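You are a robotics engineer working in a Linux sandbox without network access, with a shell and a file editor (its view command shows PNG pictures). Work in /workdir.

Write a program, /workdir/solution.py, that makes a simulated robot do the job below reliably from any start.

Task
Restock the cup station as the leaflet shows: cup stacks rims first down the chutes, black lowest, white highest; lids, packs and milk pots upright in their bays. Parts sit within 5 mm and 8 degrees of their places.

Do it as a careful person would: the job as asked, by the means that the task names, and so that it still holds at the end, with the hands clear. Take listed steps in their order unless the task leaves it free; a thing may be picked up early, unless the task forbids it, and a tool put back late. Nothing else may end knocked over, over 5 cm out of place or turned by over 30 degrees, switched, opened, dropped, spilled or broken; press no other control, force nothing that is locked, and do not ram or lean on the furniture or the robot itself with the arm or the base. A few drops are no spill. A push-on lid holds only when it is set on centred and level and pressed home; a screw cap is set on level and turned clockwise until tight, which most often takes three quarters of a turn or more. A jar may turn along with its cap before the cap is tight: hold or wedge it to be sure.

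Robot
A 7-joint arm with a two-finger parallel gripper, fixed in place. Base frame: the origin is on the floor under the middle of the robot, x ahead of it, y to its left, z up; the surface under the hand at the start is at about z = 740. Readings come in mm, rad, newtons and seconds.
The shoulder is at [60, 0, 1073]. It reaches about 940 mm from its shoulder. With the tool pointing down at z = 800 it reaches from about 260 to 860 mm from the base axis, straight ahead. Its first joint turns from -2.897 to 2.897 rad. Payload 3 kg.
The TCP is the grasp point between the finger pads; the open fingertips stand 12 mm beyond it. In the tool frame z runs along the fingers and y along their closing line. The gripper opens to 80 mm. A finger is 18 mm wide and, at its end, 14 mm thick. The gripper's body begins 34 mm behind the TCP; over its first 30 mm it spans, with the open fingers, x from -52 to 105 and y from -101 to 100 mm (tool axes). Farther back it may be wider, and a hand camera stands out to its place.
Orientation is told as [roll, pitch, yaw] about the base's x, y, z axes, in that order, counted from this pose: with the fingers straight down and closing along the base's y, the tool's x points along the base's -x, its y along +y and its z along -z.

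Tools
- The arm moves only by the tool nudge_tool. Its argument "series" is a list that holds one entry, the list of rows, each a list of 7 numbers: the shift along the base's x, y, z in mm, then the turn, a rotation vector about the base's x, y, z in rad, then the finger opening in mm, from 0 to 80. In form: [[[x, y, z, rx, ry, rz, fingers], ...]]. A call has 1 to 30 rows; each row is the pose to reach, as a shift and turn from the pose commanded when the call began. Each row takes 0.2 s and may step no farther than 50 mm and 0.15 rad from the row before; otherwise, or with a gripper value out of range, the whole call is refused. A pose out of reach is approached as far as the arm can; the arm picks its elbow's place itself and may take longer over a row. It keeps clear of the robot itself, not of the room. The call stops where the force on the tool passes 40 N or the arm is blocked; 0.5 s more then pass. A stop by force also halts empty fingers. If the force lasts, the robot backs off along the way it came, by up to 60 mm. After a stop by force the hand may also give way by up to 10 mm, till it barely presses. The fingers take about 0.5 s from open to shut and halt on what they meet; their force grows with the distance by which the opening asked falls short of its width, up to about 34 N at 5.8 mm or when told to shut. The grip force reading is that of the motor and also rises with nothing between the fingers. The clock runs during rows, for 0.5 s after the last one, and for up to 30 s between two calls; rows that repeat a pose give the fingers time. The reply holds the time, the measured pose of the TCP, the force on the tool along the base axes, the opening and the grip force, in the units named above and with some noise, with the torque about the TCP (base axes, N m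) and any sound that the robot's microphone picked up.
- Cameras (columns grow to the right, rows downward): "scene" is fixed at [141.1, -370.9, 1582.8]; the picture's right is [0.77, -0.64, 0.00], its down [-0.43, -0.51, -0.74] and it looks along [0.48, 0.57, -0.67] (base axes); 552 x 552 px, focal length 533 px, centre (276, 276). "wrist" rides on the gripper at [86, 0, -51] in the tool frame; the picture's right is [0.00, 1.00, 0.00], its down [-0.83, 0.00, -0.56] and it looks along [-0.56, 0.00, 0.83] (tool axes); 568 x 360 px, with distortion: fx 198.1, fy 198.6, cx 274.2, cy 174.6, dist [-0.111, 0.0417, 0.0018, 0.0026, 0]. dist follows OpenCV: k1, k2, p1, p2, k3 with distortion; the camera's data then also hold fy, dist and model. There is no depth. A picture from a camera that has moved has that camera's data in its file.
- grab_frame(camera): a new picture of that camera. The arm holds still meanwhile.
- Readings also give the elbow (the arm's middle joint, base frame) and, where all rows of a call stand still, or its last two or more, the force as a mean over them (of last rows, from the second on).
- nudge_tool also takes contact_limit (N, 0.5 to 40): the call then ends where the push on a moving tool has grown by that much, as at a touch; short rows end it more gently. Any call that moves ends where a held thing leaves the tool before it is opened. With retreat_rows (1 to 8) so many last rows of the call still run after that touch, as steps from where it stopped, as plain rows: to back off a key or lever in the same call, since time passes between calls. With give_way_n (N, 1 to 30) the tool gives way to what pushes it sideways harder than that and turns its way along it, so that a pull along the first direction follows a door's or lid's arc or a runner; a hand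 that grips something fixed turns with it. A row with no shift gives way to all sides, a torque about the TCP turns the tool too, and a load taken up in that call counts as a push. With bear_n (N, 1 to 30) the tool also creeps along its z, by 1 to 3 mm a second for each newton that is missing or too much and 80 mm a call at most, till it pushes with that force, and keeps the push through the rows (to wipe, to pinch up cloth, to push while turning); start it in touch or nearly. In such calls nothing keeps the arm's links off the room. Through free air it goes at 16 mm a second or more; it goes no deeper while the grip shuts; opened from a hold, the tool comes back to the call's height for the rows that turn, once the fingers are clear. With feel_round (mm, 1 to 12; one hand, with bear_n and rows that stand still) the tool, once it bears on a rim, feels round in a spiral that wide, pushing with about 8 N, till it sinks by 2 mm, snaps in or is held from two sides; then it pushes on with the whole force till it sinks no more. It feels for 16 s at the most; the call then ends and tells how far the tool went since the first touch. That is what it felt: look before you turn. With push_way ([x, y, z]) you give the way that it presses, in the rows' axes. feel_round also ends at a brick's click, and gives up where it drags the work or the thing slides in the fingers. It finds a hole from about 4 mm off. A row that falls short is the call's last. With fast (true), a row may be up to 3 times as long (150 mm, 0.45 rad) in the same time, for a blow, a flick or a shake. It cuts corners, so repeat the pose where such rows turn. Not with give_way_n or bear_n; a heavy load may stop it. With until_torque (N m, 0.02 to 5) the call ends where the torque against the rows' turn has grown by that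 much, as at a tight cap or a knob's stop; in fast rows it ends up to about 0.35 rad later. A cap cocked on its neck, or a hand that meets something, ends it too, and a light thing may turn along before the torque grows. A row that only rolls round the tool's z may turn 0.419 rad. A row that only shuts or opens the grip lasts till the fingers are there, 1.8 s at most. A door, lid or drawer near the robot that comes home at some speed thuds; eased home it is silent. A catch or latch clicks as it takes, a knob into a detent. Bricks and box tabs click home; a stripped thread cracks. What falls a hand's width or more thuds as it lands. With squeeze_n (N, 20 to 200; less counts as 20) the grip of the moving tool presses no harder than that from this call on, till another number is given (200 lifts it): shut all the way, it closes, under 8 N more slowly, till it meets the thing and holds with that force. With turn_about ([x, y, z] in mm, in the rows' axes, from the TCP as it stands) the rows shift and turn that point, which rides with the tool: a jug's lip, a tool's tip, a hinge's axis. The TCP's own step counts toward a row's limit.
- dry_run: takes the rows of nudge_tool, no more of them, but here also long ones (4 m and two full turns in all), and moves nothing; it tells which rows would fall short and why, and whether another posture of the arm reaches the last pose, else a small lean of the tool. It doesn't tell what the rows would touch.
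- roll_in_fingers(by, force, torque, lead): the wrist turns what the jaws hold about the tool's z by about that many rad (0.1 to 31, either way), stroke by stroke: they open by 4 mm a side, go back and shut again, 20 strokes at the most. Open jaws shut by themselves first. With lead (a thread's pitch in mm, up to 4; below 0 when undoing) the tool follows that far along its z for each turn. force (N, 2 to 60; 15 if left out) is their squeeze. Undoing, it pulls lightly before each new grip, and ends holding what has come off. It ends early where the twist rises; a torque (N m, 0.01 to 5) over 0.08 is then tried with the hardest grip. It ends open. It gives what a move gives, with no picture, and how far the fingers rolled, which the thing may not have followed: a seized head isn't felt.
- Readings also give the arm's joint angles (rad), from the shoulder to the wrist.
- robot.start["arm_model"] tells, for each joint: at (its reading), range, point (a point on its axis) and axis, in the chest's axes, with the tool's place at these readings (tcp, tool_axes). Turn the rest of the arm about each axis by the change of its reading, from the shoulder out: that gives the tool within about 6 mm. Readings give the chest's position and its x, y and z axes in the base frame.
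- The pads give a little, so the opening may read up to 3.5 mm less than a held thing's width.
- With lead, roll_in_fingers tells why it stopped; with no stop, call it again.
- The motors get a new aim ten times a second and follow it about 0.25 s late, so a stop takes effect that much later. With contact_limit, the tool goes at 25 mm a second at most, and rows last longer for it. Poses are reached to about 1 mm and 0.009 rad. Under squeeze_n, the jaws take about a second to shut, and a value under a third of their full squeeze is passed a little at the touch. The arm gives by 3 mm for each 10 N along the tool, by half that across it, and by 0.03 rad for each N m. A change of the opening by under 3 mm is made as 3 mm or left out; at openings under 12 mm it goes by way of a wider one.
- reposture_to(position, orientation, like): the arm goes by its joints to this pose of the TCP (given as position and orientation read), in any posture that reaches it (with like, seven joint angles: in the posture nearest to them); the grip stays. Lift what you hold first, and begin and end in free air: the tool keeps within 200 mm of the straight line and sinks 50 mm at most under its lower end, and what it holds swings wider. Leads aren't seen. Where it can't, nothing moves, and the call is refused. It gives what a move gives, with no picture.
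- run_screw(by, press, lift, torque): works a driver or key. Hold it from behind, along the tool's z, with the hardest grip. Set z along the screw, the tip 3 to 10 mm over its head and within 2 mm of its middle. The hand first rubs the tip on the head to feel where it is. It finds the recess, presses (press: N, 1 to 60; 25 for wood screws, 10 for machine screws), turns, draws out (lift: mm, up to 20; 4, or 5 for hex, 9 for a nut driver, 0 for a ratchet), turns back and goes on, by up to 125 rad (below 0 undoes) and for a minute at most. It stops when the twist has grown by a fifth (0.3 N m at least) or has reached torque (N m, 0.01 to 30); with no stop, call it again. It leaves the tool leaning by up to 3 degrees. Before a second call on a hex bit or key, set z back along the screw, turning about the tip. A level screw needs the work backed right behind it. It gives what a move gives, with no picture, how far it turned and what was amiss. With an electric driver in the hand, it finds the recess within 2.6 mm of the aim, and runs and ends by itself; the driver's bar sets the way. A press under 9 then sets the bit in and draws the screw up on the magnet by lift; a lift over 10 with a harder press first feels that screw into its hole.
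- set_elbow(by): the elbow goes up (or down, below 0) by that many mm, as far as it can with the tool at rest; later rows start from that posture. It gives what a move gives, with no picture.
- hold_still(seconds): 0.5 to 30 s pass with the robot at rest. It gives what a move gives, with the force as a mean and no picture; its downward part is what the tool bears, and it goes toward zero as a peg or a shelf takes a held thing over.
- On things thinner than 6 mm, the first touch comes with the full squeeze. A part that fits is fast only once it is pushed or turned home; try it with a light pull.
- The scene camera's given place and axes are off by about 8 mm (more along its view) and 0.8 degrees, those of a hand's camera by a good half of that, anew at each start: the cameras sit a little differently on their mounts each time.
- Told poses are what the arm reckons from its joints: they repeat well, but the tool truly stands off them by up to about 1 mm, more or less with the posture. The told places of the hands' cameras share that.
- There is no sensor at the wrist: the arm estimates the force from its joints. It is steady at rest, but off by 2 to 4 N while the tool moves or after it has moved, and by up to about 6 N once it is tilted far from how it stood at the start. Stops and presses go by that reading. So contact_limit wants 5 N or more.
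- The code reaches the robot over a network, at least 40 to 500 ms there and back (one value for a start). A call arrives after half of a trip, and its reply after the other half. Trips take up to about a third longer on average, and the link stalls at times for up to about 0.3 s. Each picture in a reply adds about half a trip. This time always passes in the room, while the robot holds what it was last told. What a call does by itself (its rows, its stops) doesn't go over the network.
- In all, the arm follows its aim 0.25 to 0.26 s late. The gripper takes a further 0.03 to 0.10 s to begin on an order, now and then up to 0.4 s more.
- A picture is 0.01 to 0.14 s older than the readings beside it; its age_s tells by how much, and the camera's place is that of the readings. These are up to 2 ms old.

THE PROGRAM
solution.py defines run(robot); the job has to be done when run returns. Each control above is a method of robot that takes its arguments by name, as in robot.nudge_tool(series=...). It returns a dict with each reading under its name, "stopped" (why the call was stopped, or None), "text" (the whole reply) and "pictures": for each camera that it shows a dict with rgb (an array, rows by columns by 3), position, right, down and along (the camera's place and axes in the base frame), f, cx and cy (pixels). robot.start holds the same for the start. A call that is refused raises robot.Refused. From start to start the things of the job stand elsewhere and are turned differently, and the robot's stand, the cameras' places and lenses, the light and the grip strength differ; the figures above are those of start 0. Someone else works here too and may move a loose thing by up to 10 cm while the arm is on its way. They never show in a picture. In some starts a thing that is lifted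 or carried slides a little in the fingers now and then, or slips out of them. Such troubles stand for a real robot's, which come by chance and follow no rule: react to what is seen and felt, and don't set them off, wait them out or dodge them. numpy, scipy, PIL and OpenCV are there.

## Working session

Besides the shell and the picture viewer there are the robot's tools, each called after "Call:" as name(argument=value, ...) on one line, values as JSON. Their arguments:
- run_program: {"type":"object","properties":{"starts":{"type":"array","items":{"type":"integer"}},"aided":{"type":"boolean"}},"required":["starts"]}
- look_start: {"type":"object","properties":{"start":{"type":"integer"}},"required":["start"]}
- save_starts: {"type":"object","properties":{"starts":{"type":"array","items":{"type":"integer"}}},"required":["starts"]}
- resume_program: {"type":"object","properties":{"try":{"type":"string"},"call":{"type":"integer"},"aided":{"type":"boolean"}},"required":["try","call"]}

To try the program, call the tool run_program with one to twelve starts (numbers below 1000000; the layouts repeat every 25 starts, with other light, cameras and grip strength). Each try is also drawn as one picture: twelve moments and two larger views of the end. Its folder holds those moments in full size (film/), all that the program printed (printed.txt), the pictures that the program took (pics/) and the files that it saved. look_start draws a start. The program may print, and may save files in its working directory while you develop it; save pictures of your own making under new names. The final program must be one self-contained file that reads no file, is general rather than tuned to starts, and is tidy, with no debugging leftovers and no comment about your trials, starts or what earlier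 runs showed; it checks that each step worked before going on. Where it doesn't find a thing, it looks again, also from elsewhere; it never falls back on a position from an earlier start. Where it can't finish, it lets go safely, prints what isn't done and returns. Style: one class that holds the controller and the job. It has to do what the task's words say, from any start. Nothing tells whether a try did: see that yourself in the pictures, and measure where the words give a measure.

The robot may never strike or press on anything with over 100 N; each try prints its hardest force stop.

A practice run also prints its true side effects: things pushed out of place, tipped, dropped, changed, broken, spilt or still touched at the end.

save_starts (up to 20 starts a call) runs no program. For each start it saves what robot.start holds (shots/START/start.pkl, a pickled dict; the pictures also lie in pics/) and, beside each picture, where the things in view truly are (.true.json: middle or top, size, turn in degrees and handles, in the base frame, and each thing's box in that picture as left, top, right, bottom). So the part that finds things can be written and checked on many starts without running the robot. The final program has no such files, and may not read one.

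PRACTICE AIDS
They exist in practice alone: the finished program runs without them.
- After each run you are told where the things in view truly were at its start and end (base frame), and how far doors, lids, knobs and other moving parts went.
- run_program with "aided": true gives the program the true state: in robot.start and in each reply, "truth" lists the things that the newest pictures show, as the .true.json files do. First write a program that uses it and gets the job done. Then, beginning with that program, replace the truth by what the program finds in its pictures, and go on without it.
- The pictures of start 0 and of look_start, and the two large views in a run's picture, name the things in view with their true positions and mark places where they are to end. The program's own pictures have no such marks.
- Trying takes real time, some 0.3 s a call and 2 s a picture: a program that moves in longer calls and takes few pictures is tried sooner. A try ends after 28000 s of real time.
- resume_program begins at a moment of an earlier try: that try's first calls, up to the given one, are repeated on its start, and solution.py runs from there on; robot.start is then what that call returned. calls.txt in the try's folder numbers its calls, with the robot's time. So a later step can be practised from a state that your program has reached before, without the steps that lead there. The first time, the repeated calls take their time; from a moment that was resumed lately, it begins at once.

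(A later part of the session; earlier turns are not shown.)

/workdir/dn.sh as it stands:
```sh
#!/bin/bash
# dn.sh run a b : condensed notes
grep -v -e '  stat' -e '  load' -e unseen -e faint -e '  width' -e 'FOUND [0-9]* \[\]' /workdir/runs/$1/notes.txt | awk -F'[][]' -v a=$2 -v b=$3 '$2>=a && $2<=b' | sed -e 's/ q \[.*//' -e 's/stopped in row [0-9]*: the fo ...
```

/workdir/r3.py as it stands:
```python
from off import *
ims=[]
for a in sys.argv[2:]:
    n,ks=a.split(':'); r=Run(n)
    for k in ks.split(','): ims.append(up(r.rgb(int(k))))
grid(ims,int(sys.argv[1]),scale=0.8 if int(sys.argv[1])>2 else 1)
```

```bash
cd /workdir; for r in 119 125 127 129 134 135; do echo == $r; n=1; [ $r = 119 ] && n=2; a=$(grep DROP runs/028_start$r/notes.txt | tail -$n | head -1 | sed 's/\[\([0-9]*\)\].*/\1/'); ./dn.sh 028_start$r $a 999 | head -42; done
```

```text
== 119
[158] PUT [9] room 10.0
[158] DROP 9 coffee pack [ 52. 37. 198.]
[158] ! dropped
[162] TAKE sugar pack [ 473. -121. 0.] room 12.0 level 74.0 slr [0. 0. 0.]
[166] PUT [10] room 10.0
[166] DROP 10 sugar pack [ 1. -136. 142.]
[166] ! dropped
[175] HUNT ['sugar pack']
[182] FOUND 19 [('sugar pack', [125, -176, 24], 0.69, 0.1)]
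[182] RESCUE sugar pack [410. 193. 0.] room 12.0 level 74.0 slr [10. 53. -0.]
[186] SET DOWN
[188] at [420. -96. 1.]
[188] ERR Traceback (most recent call last):
== 125
[70] PUT [7] room 12.0
[70] DROP 7 stirrer pack [-44. 23. 110.]
[70] ! dropped
[79] HUNT ['stirrer pack']
[86] FOUND 19 [('stirrer pack', [-42, -26, 22], 0.8, 0.4)]
[86] ! there is no way to bring a stirrer pack to its place
[95] HUNT ['stirrer pack']
[102] FOUND 19 [('stirrer pack', [-42, -25, 22], 0.84, 0.4)]
[102] ! there is no way to bring a stirrer pack to its place
[111] HUNT ['stirrer pack']
[118] FOUND 19 [('stirrer pack', [-42, -25, 21], 0.86, 0.4)]
[118] ! there is no way to bring a stirrer pack to its place
[118] ERR Traceback (most recent call last):
== 127
[139] PUT [11] room 10.0
[139] DROP 11 sugar pack [ 17. 36. 199.]
[139] ! dropped
[148] HUNT ['sugar pack']
[155] FOUND 19 [('sugar pack', [42, -25, 22], 0.86, 0.4)]
[155] ! there is no way to bring a sugar pack to its place
[164] HUNT ['sugar pack']
[171] FOUND 19 [('sugar pack', [42, -24, 23], 0.86, 0.4)]
[171] ! there is no way to bring a sugar pack to its place
[180] HUNT ['sugar pack']
[187] FOUND 19 [('sugar pack', [42, -25, 23], 0.85, 0.4)]
[187] ! there is no way to bring a sugar pack to its place
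[187] ERR Traceback (most recent call last):
== 129
[259] PUT [11] room 10.0
[259] DROP 11 sugar pack [ 47. -85. 175.]
[259] ! dropped
[268] HUNT ['sugar pack']
[275] FOUND 19 [('sugar pack', [82, -144, 28], 0.69, 0.2)]
[275] ERR Traceback (most recent call last):
== 134
[58] PUT [5] room 12.0
[58] DROP 5 white cup [ 45. -130. 150.]
[58] ! dropped
[67] HUNT ['white cup']
[79] REFUSED [-0. -0.4 -0.1 2.4 -0.1 1.3 -0.7] [-0.5 -0.9 -0. 2.8 -0.1 1.4 -0.7]
[87] REFUSED [-0.3 -0.4 -0. 2.4 0.1 1.3 0.7] [-0.8 -0.9 0. 2.8 0.1 1.4 0.7]
[90] ! a white cup is not to be found
[90] ERR Traceback (most recent call last):
== 135
[92] PUT [7] room 12.0
[92] DROP 7 stirrer pack [152. 163. 187.]
[92] ! dropped
[95] FOUND 19 [('stirrer pack', [232, 153, 14], 0.75, 0.0)]
[95] ! there is no way to bring a stirrer pack to its place
[98] FOUND 19 [('stirrer pack', [233, 153, 14], 0.71, 0.0)]
[98] ! there is no way to bring a stirrer pack to its place
[101] FOUND 19 [('stirrer pack', [232, 152, 14], 0.72, 0.0)]
[101] ! there is no way to bring a stirrer pack to its place
[101] ERR Traceback (most recent call last):
```

```bash
cd /workdir; grep -e '^\[15[6-9]\]' -e '^\[16[0-2]\]' runs/028_start119/notes.txt | cut -c1-150; python r3.py 3 028_start119:158,159,160,161,168,175 028_start125:79,80,81 028_start135:92,93,94
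```

```text
[156]   width 35.4
[158]   load 0.97 [-0.1  0.8  0.3  0.  -0.3  0. ] 35.4
[158] PUT [9] room 10.0 q [ 0.8  0.3  0.   1.8 -0.   1.1  1.5]
[158] DROP 9 coffee pack [ 52.  37. 198.]
[158] SETBACK dropped
[161] FOUND 18 []
[162] TAKE sugar pack [ 473. -121.    0.] room 12.0 level 74.0 skew/lean/roll [0. 0. 0.] q [ 0.1  0.5 -0.   1.7 -0.   1.  -1.6]
```

View /workdir/v/a.png

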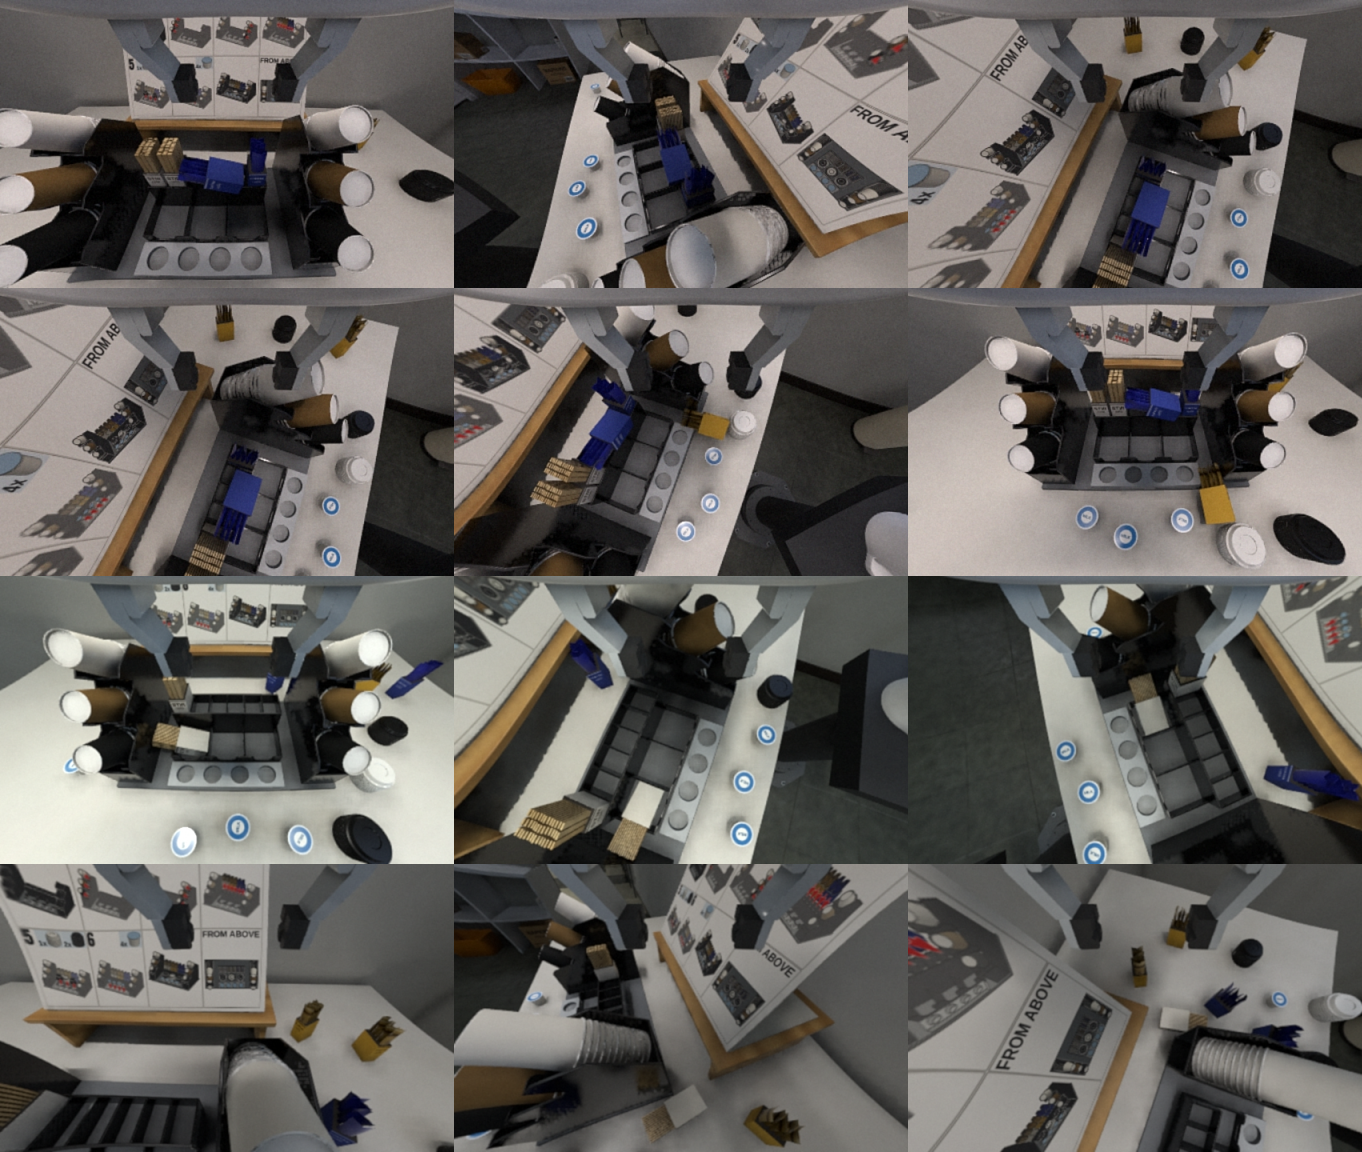

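```bash
cd /workdir && ls && wc -l src/*.py && cat build.sh && cat src/j_job.py
```

```text
base.py
build.sh
cal.pkl
cal2.pkl
cal5.npy
cal6.npy
callof.py
cases.txt
col.py
core.py
dev1.py
dev2.py
dev3.py
dev4.py
dev5.py
devbase.py
dn.sh
e1.py
e2.py
e3.py
e4.py
e5.py
e6.py
ed.py
ex1.py
ex2.py
ex3.py
ex4.py
exlib.py
g0.py
kin.py
lf.py
m1.py
mont.py
nt.sh
o1.py
o10.py
o11.py
o12.py
o13.py
o14.py
o15.py
o16.py
o17.py
o2.py
o3.py
o4.py
o5.py
o6.py
o7.py
o8.py
o9.py
off.py
p1.py
p10.py
p11.py
p12.py
p2.py
p3.py
p4.py
p5.py
p6.py
p7.py
p8.py
p9.py
par.sh
pics
q1.py
q10.py
q11.py
q12.py
q2.py
q3.py
q4.py
q5.py
q6.py
q7.py
q8.py
q9.py
r1.py
r2.py
r3.py
r4.py
r5.py
r6.py
r7.py
r8.py
runp1.sh
runs
s1.py
s10.py
s2.py
s3.py
s4.py
s5.py
s6.py
s7.py
s8.py
s9.py
shots
solution.py
src
src_old1
src_old2
src_old3
start0
t1.py
t2.py
t3.py
t4.py
t5.py
t6.py
t7.py
t8.py
tb.py
tl.py
v
w1.py
w10.py
w11.py
w12.py
w2.py
w3.py
w4.py
w5.py
w6.py
w7.py
w8.py
w9.py
x1.py
x2.py
x3.py
x4.py
x5.py
x6.py
x7.py
y1.py
y2.py
y3.py
y4.py
y5.py
y6.py
z1.py
z2.py
z3.py
z3.sh
z4.py
z5.py
z6.py
   177 src/a_head.py
   174 src/b_model.py
   196 src/c_cam.py
   138 src/d_arm.py
   173 src/e_path.py
   160 src/f_station.py
   257 src/g_parts.py
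    77 src/g_rests.py
   284 src/h_plan.py
   215 src/i_hand.py
   199 src/j_job.py
     4 src/z_run.py
  2054 total
#!/bin/bash
# usage: build.sh [dev files...]
cd /workdir; cat src/[a-y]_*.py > core.py
if [ $# -gt 0 ]; then cat core.py "$@" > solution.py; fi

    # ----- the job -----

    def scan_table(self, turn=0):
        """Pictures of the whole table, from the robot's side or turned from that by some degrees."""
        views = []
        for spot in TABLE_SPOTS:
            x, y, _ = (carry(self.station, [spot])[0] - self.shoulder) @ self.station[:3, :3]
            views += self.look_at(spot, 350, np.arctan2(y, x) / DEG - 90 + turn, 10)
        return views

    def survey(self):
        """Finds the station, the shelf and the parts."""
        pictures, mount = self.robot.start["pictures"], self.mount
        views = [self.view(pictures["wrist"])]
        for least in (0.45, 0.4, 0.35):
            self.guess_station(views + [self.view(pictures["scene"], on_hand=False)])
            self.shelf = moved(self.station, [SHELF_ZONE])
            close = [view for shot in STATION_SHOTS for view in self.look_at(*shot)]
            wide = self.scan_table()
            if len(close) > 2:
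                self.station = self.seek_station(close[0], 40, 7.5)[1]
                if self.calibrate(close + wide[2:6]) > least:
                    self.home, self.empty_views = self.station, close
                    self.find_shelf(close[5:6] + wide[:1] + wide[4:5] + wide[-2:])
                    return self.find_parts(close + wide)
            self.mount, views = mount, close[:1] + wide[1:7]
            pictures = self.robot.grab_frame(camera="scene")["pictures"]
        raise Setback("the station is not found")

    def search(self, slot):
        """Looks for the parts that were lost from sight, round the places where they were."""
        views, places = [], []
        for part in list(self.lost):
            if all(norm((part.pose - place)[:2, 3]) > 100 for place in places):
                places.append(part.pose)
                x, y, _ = carry(inv(self.station), [part.pose[:3, 3]])[0]
                for side, tilt in ((0, -12), (70, -5), (-70, 20)):
                    for view in self.look_at((x, y, 30), 330, side, tilt):
                        views.append(view)
                        self.absent(view, part.pose)
        lost, self.lost, self.close_ups = self.lost, [], views
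        self.find_parts(views)
        for part, before in product(self.loose(), lost):
            if part.sort is before.sort and norm((part.pose - before.pose)[:3, 3]) < 3:
                part.distinct = min(part.distinct, before.distinct)
        for part in lost:
            place = part.slot or slot
            if self.missing(part.sort) and part.sort is place.sort and not place.part:
                self.occupy(place, part)
                if not self.confirm(part):
                    self.parts.pop()
                    place.part = None
        if sorts := [sort for sort in SORTS if self.missing(sort) and any(part.sort is sort for part in lost)]:
            self.close_ups += self.find_on_station(sorts)

    def clear_station(self):
        """Takes up a part that lies about on the station; tells whether it did."""
        fallen = [part for part in self.loose() if self.altitude(part) > 5]
        for roll, leans in product((0, 12, 22, 35), (STANDING_LEANS, LAYING_LEANS, MOVING_LEANS)):
            if plan := self.plan_clearing(fallen, 0, leans=leans, roll=roll, gap=9):
                self.take(plan)
                return True
        return False

    def make_room(self, slot):
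        """Frees a part that stands too close behind the station; tells whether it did anything.

        While the bays for the packs are empty, the station may be slid aside and back for that.
        """
        hemmed, movable = self.hemmed_in(), slot is self.steps[2][0]
        plan = self.plan_clearing(hemmed)
        if plan and plan.room < 4 and slot.sort.kind is CUP:
            plan = None
        if hemmed and movable and not plan:
            goal, blockers = self.plan_slide(hemmed[0])
            if goal is not None and not blockers and apart(goal, self.station) > 15:
                self.slide_station(goal)
                return True
            plan = self.plan_clearing(blockers)
            hemmed[0].hemmed = bool(plan)
            if not plan:
                return True
        if plan:
            self.take(plan)
        elif movable and apart(self.home, self.station) > 15:
            self.slide_station(self.home)
        else:
            return False
        return True

    def fetch(self, slot):
        """Takes up a part for a place, or moves one that has to be moved first."""
        if not self.loose(slot.sort):
            self.setbacks = PATIENCE
            raise Setback(f"a {slot.sort.name} is not to be found")
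        self.errand = self.plan_transfer(slot, self.loose(slot.sort))
        if self.errand:
            return self.take(self.errand.pick)
        parts = self.hindrances(slot)
        fallen = [part for part in parts if part.pose[2, 2] < 0.9]
        for roll in (0, 12, 22):
            if plan := (self.plan_clearing(parts, roll=roll)
                        or self.plan_clearing(fallen, leans=LAYING_LEANS, roll=roll)):
                return self.take(plan)
            if plan := next(filter(None, map(self.plan_drag, parts)), None):
                return self.drag(plan)
        self.setbacks += PATIENCE // 3
        for part in parts:
            self.forget(part)
        raise Setback(f"there is no way to bring a {slot.sort.name} to its place")

    def deliver(self, slot):
        """Puts the held part in a place if it belongs there and can be got in; else sets it down.

        All but a cup stack have to be held as planned, and must not have slid.
        """
        part, plan = self.held, None
        firm = part.kind is CUP or self.errand and apart(part.grip, part.caught) < 12
        if part.sort is slot.sort and part.tries < len(HANDLING[part.kind.name].probes) and firm and not part.vague:
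            if self.errand and self.setbacks < 2 and apart(self.errand.release.hold, part.hold) < 6:
                plan = self.errand.release
            else:
                plan = self.plan_release(part, slot, part.hold)
        if plan:
            self.put(slot, plan)
        else:
            self.set_down()

    def advance(self, slot):
        """Does the next thing toward filling a place."""
        self.withdraw()
        if self.unsure:
            self.locate_station()
        elif self.lost:
            self.search(slot)
        elif self.held:
            self.deliver(slot)
        elif self.wanted() and self.scans < len(SCAN_TURNS):
            self.scans += 1
            self.find_parts(self.close_ups + self.scan_table(SCAN_TURNS[self.scans - 1]))
        else:
            self.errand = None
            if not self.clear_station() and not self.make_room(slot):
                self.fetch(slot)

    def fill(self, slot):
        """Fills a place, unless setbacks pile up."""
        self.setbacks, self.checks, self.bumps = 0, 0, []
        for _ in range(4 * PATIENCE):
            if slot.part or self.setbacks > PATIENCE:
                break
            try:
                self.advance(slot)
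            except Setback as setback:
                self.setbacks += 1
                self.report(setback)

    def free_hand(self):
        """Sets down what is still held, and takes the open hand clear of everything."""
        for _ in range(3):
            try:
                self.withdraw()
                if self.held:
                    self.set_down()
                    self.withdraw()
                return self.grip(80)
            except Setback as setback:
                self.report(setback)

    def inspect(self):
        """The places in which pictures from the front do not show their parts."""
        self.free_hand()
        views = [view for shot in STATION_SHOTS[2::-1] for view in self.look_at(*shot)]
        return [slot for slot in self.slots
                if not (slot.part and any(self.seated(slot.part, view) for view in views))]

    @staticmethod
    def report(text):
        print(text)

    def restock(self):
        """Does the job, goes once more over what an inspection finds amiss, and tells what is left."""
        amiss = self.slots
        try:
            self.survey()
            for _ in range(2):
                for slot in amiss:
                    self.fill(slot)
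                amiss = self.inspect()
                for slot in amiss:
                    if slot.part:
                        self.forget(slot.part)
                if not amiss:
                    return self.report("the station is restocked")
        except (Setback, self.robot.Refused) as setback:
            self.report(setback)
            self.free_hand()
        self.report("not done: " + ", ".join(slot.sort.name for slot in amiss))
```

```bash
cd /workdir && cat src/a_head.py src/b_model.py
```

```text
"""Restocks the cup station as its leaflet shows.

The hand camera finds the station and the parts. Each part is then picked and
put in its place along paths that are checked against a model of the table,
and each step is verified by a picture or by the readings of the gripper.

Lengths are in mm and poses are 4 x 4 matrices. The station's frame lies on the
table under its middle, with x to the right, y to the back and z up; a part's
frame lies in the middle of its foot.
"""
from contextlib import suppress
from copy import copy
from itertools import product
from types import SimpleNamespace as Record

import cv2
import numpy as np
from numpy.linalg import inv, norm
from scipy.ndimage import gaussian_filter1d, map_coordinates
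from scipy.optimize import least_squares
from scipy.sparse.csgraph import dijkstra
from scipy.spatial import ConvexHull
from scipy.spatial.transform import Rotation

X, Y, Z = np.eye(3)
DEG = np.pi / 180


def pose(shift=(0, 0, 0), turn=(0, 0, 0)):
    """Poses from shifts and rotation vectors."""
    shift, turn = np.broadcast_arrays(np.asarray(shift, float), np.asarray(turn, float))
    result = np.zeros(shift.shape[:-1] + (4, 4))
    rotation = Rotation.from_rotvec(np.array(turn).reshape(-1, 3))
    result[..., :3, :3] = rotation.as_matrix().reshape(shift.shape + (3,))
    result[..., :3, 3] = shift
    result[..., 3, 3] = 1
    return result


def spin(axis, degrees):
    """Poses that turn about an axis."""
    return pose(turn=np.multiply.outer(np.multiply(degrees, DEG), axis))


def carry(frames, points):
    """Points of a frame, or of several frames, in the parent's axes."""
    points = np.asarray(points, float)
    return points @ frames[..., :3, :3].swapaxes(-1, -2) + frames[..., None, :3, 3]


def difference(start, end):
    """The shift and the rotation vector that lead from one pose to another."""
    turn = end[..., :3, :3] @ start[..., :3, :3].swapaxes(-1, -2)
    axis = turn[..., [2, 0, 1], [1, 2, 0]] - turn[..., [1, 2, 0], [2, 0, 1]]
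    angle = np.arctan2(norm(axis, axis=-1), np.einsum("...ii", turn) - 1)
    return end[..., :3, 3] - start[..., :3, 3], unit(axis) * angle[..., None]


def apart(first, second):
    """How unlike two poses are: their distance, with a mm added for each degree."""
    shift, turn = difference(first, second)
    return norm(shift, axis=-1) + norm(turn, axis=-1) / DEG


def unit(vectors):
    return vectors / (norm(vectors, axis=-1, keepdims=True) + 1e-12)


def lattice(xs, ys, zs):
    return np.array(list(product(xs, ys, zs)), float)


def ring(radius, z, count=16):
    angles = np.arange(count) * 2 * np.pi / count
    return np.c_[radius * np.cos(angles), radius * np.sin(angles), np.full(count, z)]


def bounded(corners, planes):
    return Record(corners=corners, planes=planes, low=corners.min(0), high=corners.max(0))


def solid(*corners):
    """The convex solid round some points; bevel planes make distances true at its edges."""
    corners = np.vstack(corners)
    bevels = unit(np.delete(lattice(*[(-1, 0, 1)] * 3), 13, axis=0))
    normals = np.unique(np.vstack([ConvexHull(corners).equations[:, :3], bevels]).round(6), axis=0)
    return bounded(corners, np.c_[normals, -(corners @ normals.T).max(0)])


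def block(xs, ys, zs):
    return solid(lattice(xs, ys, zs))


def moved(frame, solids):
    back = inv(frame)
    return [bounded(carry(frame, s.corners), s.planes @ back) for s in solids]


def skin(solids, step):
    """Points that cover the surface of some solids."""
    points = []
    for s in solids:
        for a, b, c in s.corners[ConvexHull(s.corners).simplices]:
            n = int(max(norm(b - a), norm(c - a), norm(c - b)) / step * 2) + 1
            u, v = np.mgrid[:n + 1, :n + 1].reshape(2, -1, 1) / n
            points.append((a + u * (b - a) + v * (c - a))[(u + v)[:, 0] < 1.001])
    points = np.vstack([s.corners for s in solids] + points)
    return points[np.unique((points / step).round(), axis=0, return_index=True)[1]]


def clearance(points, solids, limit):
    """For each set of points, how far it stays from the solids, up to a limit."""
    least = np.full(len(points), float(limit))
    points = np.ascontiguousarray(points.transpose(2, 0, 1), np.float32)
    low, high = points.min(2).T, points.max(2).T
    for s in solids:
        floor, top = np.float32(s.low - limit), np.float32(s.high + limit)
        sets = np.flatnonzero(((high > floor) & (low < top)).all(1) & (least > -5))
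        if len(sets):
            near = points[:, sets]
            rows, columns = np.nonzero(((near > floor[:, None, None]) & (near < top[:, None, None])).all(0))
            planes = np.float32(s.planes)
            gaps = (planes[:, :3] @ near[:, rows, columns] + planes[:, 3:]).max(0)
            np.minimum.at(least, sets[rows], gaps.astype(float))
    return least


def hidden(eye, points, solids):
    """Which of the points a solid hides from the eye."""
    low, high = np.vstack([points, eye]).min(0), np.vstack([points, eye]).max(0)
    result = np.zeros(len(points), bool)
    for s in solids:
        if (s.low <= high).all() and (s.high >= low).all():
            rate = (points - eye) @ s.planes[:, :3].T + 1e-9
            cross = -(s.planes @ np.r_[eye, 1]) / rate
            enter, leave = np.where(rate < 0, cross, 0).max(1), np.where(rate > 0, cross, np.inf).min(1)
            result |= enter < np.minimum(leave, 0.985)
    return result


def blur(image, width):
    return cv2.GaussianBlur(image, (0, 0), width)


def sample(image, pixels):
    """The values of a picture between its pixels."""
    if image.ndim == 3:
        return np.stack([sample(image[..., k], pixels) for k in range(image.shape[2])], -1)
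    return map_coordinates(image, [pixels[..., 1], pixels[..., 0]], float, order=1, mode="nearest")


def edge(corners, contrast=0, step=4.0, closed=True):
    """Samples along a line that has its inside on the left, as seen by the camera.

    Each row holds a point, the line's direction and the contrast: 1 where the
    inside is the lighter, -1 where it is the darker and 0 where it may be either.
    """
    corners = np.asarray(corners, float)
    if closed:
        corners = np.vstack([corners, corners[:1]])
    legs = np.diff(corners, axis=0)
    ends = np.cumsum(norm(legs, axis=1))
    count = max(2, int(ends[-1] / step))
    along = (np.arange(count) + 0.5) * ends[-1] / count
    leg = np.searchsorted(ends, along)
    way = unit(legs[leg])
    return np.c_[corners[leg + 1] - way * (ends[leg] - along)[:, None], way, np.full(count, contrast)]


def silhouette(corners, eye, contrast=0, step=4.0):
    """The outline of a convex body as seen from a point."""
    ahead = unit(corners.mean(0) - eye)
    right = unit(np.cross(ahead, (0.1, 0.2, 1)))
    rays = corners - eye
    flat = rays @ np.array([right, np.cross(right, ahead)]).T / np.maximum(rays @ ahead, 1)[:, None]
    return edge(corners[ConvexHull(flat).vertices], contrast, step)


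TABLE = 740.0
AMPLE_ROOM, LEAST_ROOM = 12, 2
PICK_GAP, RELEASE_GAP = 16, 7
LIKENESS = 0.3
PATIENCE = 12
SAG = 0.22
NEAR = 230
NEARBY = pose(lattice(range(-3, 4), range(-3, 4), [0]))
DOWN = spin(Y, 180)
LEVERS = np.array([600, 600, 450, 450, 250, 250, 100])

# The hand, in the tool's frame.
CAMERA = np.array([86.0, 0, -51])
PADS = pose(8 * Z)
FINGER = [block((-9, 9), (0, 14), (-7, 12)),
          solid(lattice((-9, 9), (0, 14), [-7]), lattice((-10.5, 10.5), (8, 26), (-24, -35)))]
PALM = [solid(lattice((-18, 18), (-94, 94), [-35]), lattice((-21, 21), (-101, 101), [-46]),
              lattice((-27, 27), (-103, 103), [-75]), lattice((-32, 32), (-100, 103), [-115])),
        block((-52, -26), (-16, 16), (-82, -46)),
        solid(lattice((78, 98), (-15, 15), [-44]), lattice((68, 106), (-15, 15), [-60]),
              lattice((50, 102), (-15, 15), [-80]), lattice((28, 50), (-6, 6), [-100])),
        block((-35, 35), (-92, -30), (-145, -110)),
        solid(ring(46, -98), ring(46, -285))]
FINGER_POINTS = skin(FINGER, 5)
PALM_POINTS = np.vstack([skin(PALM[:3], 9), skin(PALM[3:], 22)])

# The station.
TOWER_FACES = (-206.2, -141.4, 141.4, 206.2)
TOWER_SIDE = ((-102.4, 8), (-102.2, 81), (-92.4, 89), (-41.8, 98.7), (-35.3, 106),
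              (-53.8, 128.6), (-44.5, 137), (4.7, 146), (13, 154.3),
              (-6.4, 176.4), (3.4, 185), (52.2, 193.6), (108.8, 147.7), (108.7, 8))
TIERS = (TOWER_SIDE[:4] + ((108.7, 99), (108.7, 8)),
         TOWER_SIDE[5:8] + ((108.8, 147.7), (108.7, 50), (12, 50)),
         TOWER_SIDE[9:13] + ((60, 100),))
TOWERS = [solid([(x, y, z) for x in faces for y, z in tier])
          for faces in (TOWER_FACES[:2], TOWER_FACES[2:]) for tier in TIERS]
PLATE_TOP = 20.2
PLATE = block((-105, 105), (-108.3, -62.5), (0, PLATE_TOP))
PACK_BAYS = block((-105.5, 105.5), (10.5, 63), (0, 76.5))
LID_BAYS = ([block((x - 1.2, x + 1.2), (-60, 11), (0, 36.5)) for x in (-104, -34.6, 34.6, 104)]
            + [block((-105, 105), (-60, -57.5), (0, 36.5))])
FOOT = block((-208.8, 208.8), (-112, 109), (0, 7.4))
STATION = TOWERS + [PACK_BAYS, PLATE, FOOT] + LID_BAYS
CORE = TOWERS + LID_BAYS + [solid(FOOT.corners, FOOT.corners - 20 * Z), solid(PACK_BAYS.corners * (1, 1, 0.68))]
STATION_POINTS = skin(STATION, 15)
DIVIDER = pose((0, 36.7, 74.5)) @ spin(Z, 90) @ DOWN
WELL_RADIUS = 17.1
WELLS = lattice((-74.85, -24.95, 24.95, 74.85), [-85.9], [PLATE_TOP])

# The pictures of the station and of the table round it: a point, the camera's distance, side and tilt.
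STATION_SHOTS = [((0, -86, 20), *shot) for shot in (
    (310, 0, 0), (290, -70, 20), (290, 70, 20), (340, 125, 5), (230, 0, 20), (330, 0, -20), (340, -125, 5))]
TABLE_SPOTS = [(x, y, 50) for x, y in (
    (-400, 150), (-400, -60), (-300, -230), (0, -230), (0, 100), (300, -230), (400, -60), (400, 150))]
SCAN_TURNS = (50, -50)

# The shelf with the leaflet, from the middle of its front edge, and the walls round the table.
SHELF_BOARD = block((-229.5, 229.5), (0, 239), (88.5, 101))
LEAFLET = np.array([(-210, 23, 104.7), (210, 23, 104.7), (210, 171, 361.5), (-210, 171, 361.5)])
SHELF = [SHELF_BOARD, solid(LEAFLET, LEAFLET * (1, 0, 1) + 210 * Y)]
SHELF += [block((x - 8, x + 8), (8, 230), (0, 89)) for x in (-200, 200)]
SHELF_ZONE = solid([(x, y, z) for x in (-330, 330)
                    for y, z in ((120, 0), (120, 130), (300, 390), (500, 390), (500, 0))])
WALLS = [block((-900, 900), (300, 600), (0, 1200)),
         block((-1000, -690), (-300, 600), (0, 1200)), block((690, 1000), (-300, 600), (0, 1200))]

# Paints: ranges of lightness and of warmth (red less blue), both against the table's colour.
BLACK = (0, 0.24, -0.45, 0.3)
GLOSSY_BLACK = (0, 0.4, -0.5, 0.3)
BROWN = (0.18, 0.55, 0.4, 0.85)
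WHITE = (0.5, 3, -0.17, 0.15)
PALE = (0.25, 3, -0.25, 0.25)
GREY = (0.28, 1.2, -0.17, 0.22)
WOOD = (0.28, 1.0, 0.17, 0.58)
YELLOW = (0.15, 0.8, 0.6, 2)
GOLD = (0, 0.55, 0.3, 2)
NAVY = (0, 0.55, -3, -0.35)
BLUE = (0.35, 3, -2, -0.2)


def turned(*profile):
    """A round solid from pairs of radius and height."""
    return solid(*(ring(radius, z, 36) for radius, z in profile))


def facing(points, normals):
    """A patch of surface: rows of a point and its normal."""
    return np.c_[points, unit(np.broadcast_to(normals, points.shape))]


def rests(height, *ways):
    """The poses in which a part comes to rest over the origin: upright, or turned with its middle so high."""
    return [np.eye(4)] + [pose(Z * z, DEG * turn) @ pose(-Z * height / 2) for turn, z in ways]


def band(radius, *heights):
    points = np.vstack([ring(radius, z) for z in heights])
    return facing(points, points * (1, 1, 0) / radius + 0.1 * Z)


CUP = Record(name="cup stack", height=135.5, width=44, gaps=(37, 60), taper=0.214, disc=(19.1, 135.5), sure=0.5,
             solids=[solid(ring(28.6, 0), ring(28.6, 70), ring(19.5, 135.5))],
             bodies=[turned((28, 0), (28, 68)), turned((25.6, 70), (19.1, 135.5))],
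             marks=[(ring(19.1, 135.5, 36), 0), (ring(17.9, 135.5, 36), -1)], rests=rests(135.5, (98 * Y, 28)))
LID = Record(name="lid stack", height=45.5, width=61, gaps=(54, 65), taper=0, disc=(25.5, 45), sure=0.5,
             solids=[solid(ring(31, 0), ring(31, 39), ring(25.5, 45.5))],
             bodies=[turned((30.2, 0), (30.4, 38)), turned((26.9, 39), (25, 45.5))],
             marks=[(ring(25, 45.5, 36), 0), (ring(30.2, 0, 36), 0)], rests=rests(45.5, (90 * Y, 30.3), (180 * Y, 23)))
POT = Record(name="pot", height=26, width=38, gaps=(27, 42), taper=0, disc=(16.7, 25.9), sure=0.55,
             solids=[solid(ring(14, 0), ring(19.4, 22), ring(19.4, 26))],
             bodies=[turned((14.1, 0), (17.3, 24.5)), turned((18.7, 25.2), (18.8, 26))],
             marks=[(ring(16.75, 26, 36), 0), (ring(14, 0, 36), 0)], rests=rests(26, (80 * Y, 16.2), (180 * Y, 13)))
BOX = block((-14.25, 14.25), (-21.65, 21.65), (0, 58))
FILLING = block((-11.5, 11.5), (-18.5, 18.5), (58, 99))
PACK = Record(name="pack", height=99, width=37, gaps=(16, 46), taper=0, disc=None, sure=0.75,
              solids=[BOX, FILLING], bodies=[BOX, FILLING], marks=[(BOX.corners[[1, 5, 7, 3]], 0)],
              rests=rests(99, (90 * Y, 14.25), (90 * X, 21.65), (0 * Z, 49.5 + POT.height)))
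BOX_SIDES = np.vstack([facing(lattice([14.5 * side], (-14, 0, 14), (12, 26, 40)), side * X) for side in (-1, 1)]
                      + [facing(lattice((-8, 0, 8), [22 * side], (8, 16, 24)), side * Y) for side in (-1, 1)])
FILLING_CORE = facing(lattice((-5, 5), (-9, 0, 9), (68, 80)), 0 * Z)
LID_FACES = np.vstack([facing(ring(15, 45.5), Z), band(30.5, 25), facing(ring(15, 0), -Z)])
for shape in (CUP, LID, POT, PACK):
    shape.points = skin(shape.solids, 10)
    shape.range = solid(ring(125, 0), ring(125, shape.height))


def sort(name, kind, count, seated, patches, ragged=False):
    """A sort of part, with how well its edges show in its place; those of a ragged filling tell nothing."""
    return Record(name=f"{name} {kind.name}", kind=kind, count=count, seated=seated, patches=patches,
                  outlined=kind.bodies[:1] if ragged else kind.bodies)


CUPS = [sort(name, CUP, 2, 0.55, [(band(23, 90, 105, 120), paint), (facing(ring(9, 135), Z), WHITE)])
        for name, paint in (("black", BLACK), ("brown", BROWN), ("white", WHITE))]
PACKS = [sort("stirrer", PACK, 2, 0.45, [(BOX_SIDES, GREY), (FILLING_CORE, WOOD)]),
         sort("sugar", PACK, 2, 0.45, [(BOX_SIDES, YELLOW), (FILLING_CORE, GOLD)], ragged=True),
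         sort("coffee", PACK, 2, 0.45, [(BOX_SIDES, NAVY), (FILLING_CORE, NAVY)], ragged=True)]
LIDS = [sort("black", LID, 2, 0.45, [(LID_FACES, GLOSSY_BLACK)]), sort("white", LID, 1, 0.63, [(LID_FACES, WHITE)])]
MILK = sort("milk", POT, 4, 0.65, [(facing(ring(13, 26), Z), BLUE), (band(15, 7), PALE)])
SORTS = CUPS + PACKS + LIDS + [MILK]

# How each kind is handled: the levels at which it may be held, the leans of the hand, its turns
# about its own axis, how deep its place is, the poses over its seat at which it is let go, the
# offsets at which it is tried one after the other, and the levels for standing it up or laying it down.
ROUND = np.arange(0, 360, 6)
PROBES = ((0, 0), (1.5, 0), (0, -1.5), (-1.5, 0), (0, 1.5))
HANDLING = {
    CUP.name: Record(levels=(110, 122), leans=(0, 15, 30, 45, -15, -30, 60, 75), turns=ROUND, depth=100,
                     releases=[(0, pose((0, 4, 2)))], probes=((0, 0), (0, 3), (0, -3), (2, 1), (-2, 1)),
                     rescue_levels=((110, 122), (61, 25))),
    PACK.name: Record(levels=(74, 86), leans=(0, 10, -10, 20, -20, 32, -32), turns=(0, 180), depth=25,
                      releases=[(0, pose(Z))], probes=PROBES, rescue_levels=((74, 90), (45, 15, 74))),
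    LID.name: Record(levels=(35,), leans=(0, -20, 20, -30, 30, 45), turns=ROUND, depth=29,
                     releases=[(0.2 * drop, pose(Z * drop)) for drop in (8, 15, 20, 24, 28)]
                     + [(5 + 0.15 * norm(slant), pose(28.5 * Z, DEG * np.array(slant)) @ pose(-4.5 * Z))
                        for slant in ((8, 8, 0), (8, -8, 0), (11, 11, 0), (11, -11, 0))],
                     probes=PROBES, rescue_levels=((35,), (20, 10))),
    POT.name: Record(levels=(23,), leans=(0, 15, -15, 25, -25, 35, -35), turns=ROUND, depth=9,
                     releases=[(0.4 * drop, pose(Z * drop)) for drop in (3, 6, 9, 12)], probes=PROBES,
                     rescue_levels=((23,), (12,)))}

# The leans at which a part is taken to be stood up, to be laid down, and just to be moved.
STANDING_LEANS = (0, 12, -12, 25, -25, 37, -37, 45, 53, -50, 65, 80)
LAYING_LEANS = (75, 90, 105, 118, 130, 138, -75, -105, -130)
MOVING_LEANS = (150, 165, 180, -150, -165)

# What belongs where, step by step as in the leaflet.
STEPS = [[(cups, pose((x, y, z)) @ spin(X, 45) @ pose((0, 29.1, -99.7)))
          for cups, (y, z) in zip(CUPS, ((-102, 81), (-54, 129), (-6, 177)))] for x in (-173.8, 173.8)]
STEPS += [[(PACKS[k // 2], pose(((k - 2.5) * 34.5, 36.5, 52))) for k in (0, 1, 5, 4, 2, 3)],
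          [(LIDS[x == 0], pose((x, -22.8, 8))) for x in (-69.5, 69.5, 0)],
          [(MILK, pose((x, y, 11))) for x, y, _ in WELLS[[0, 3, 1, 2]]]]
```

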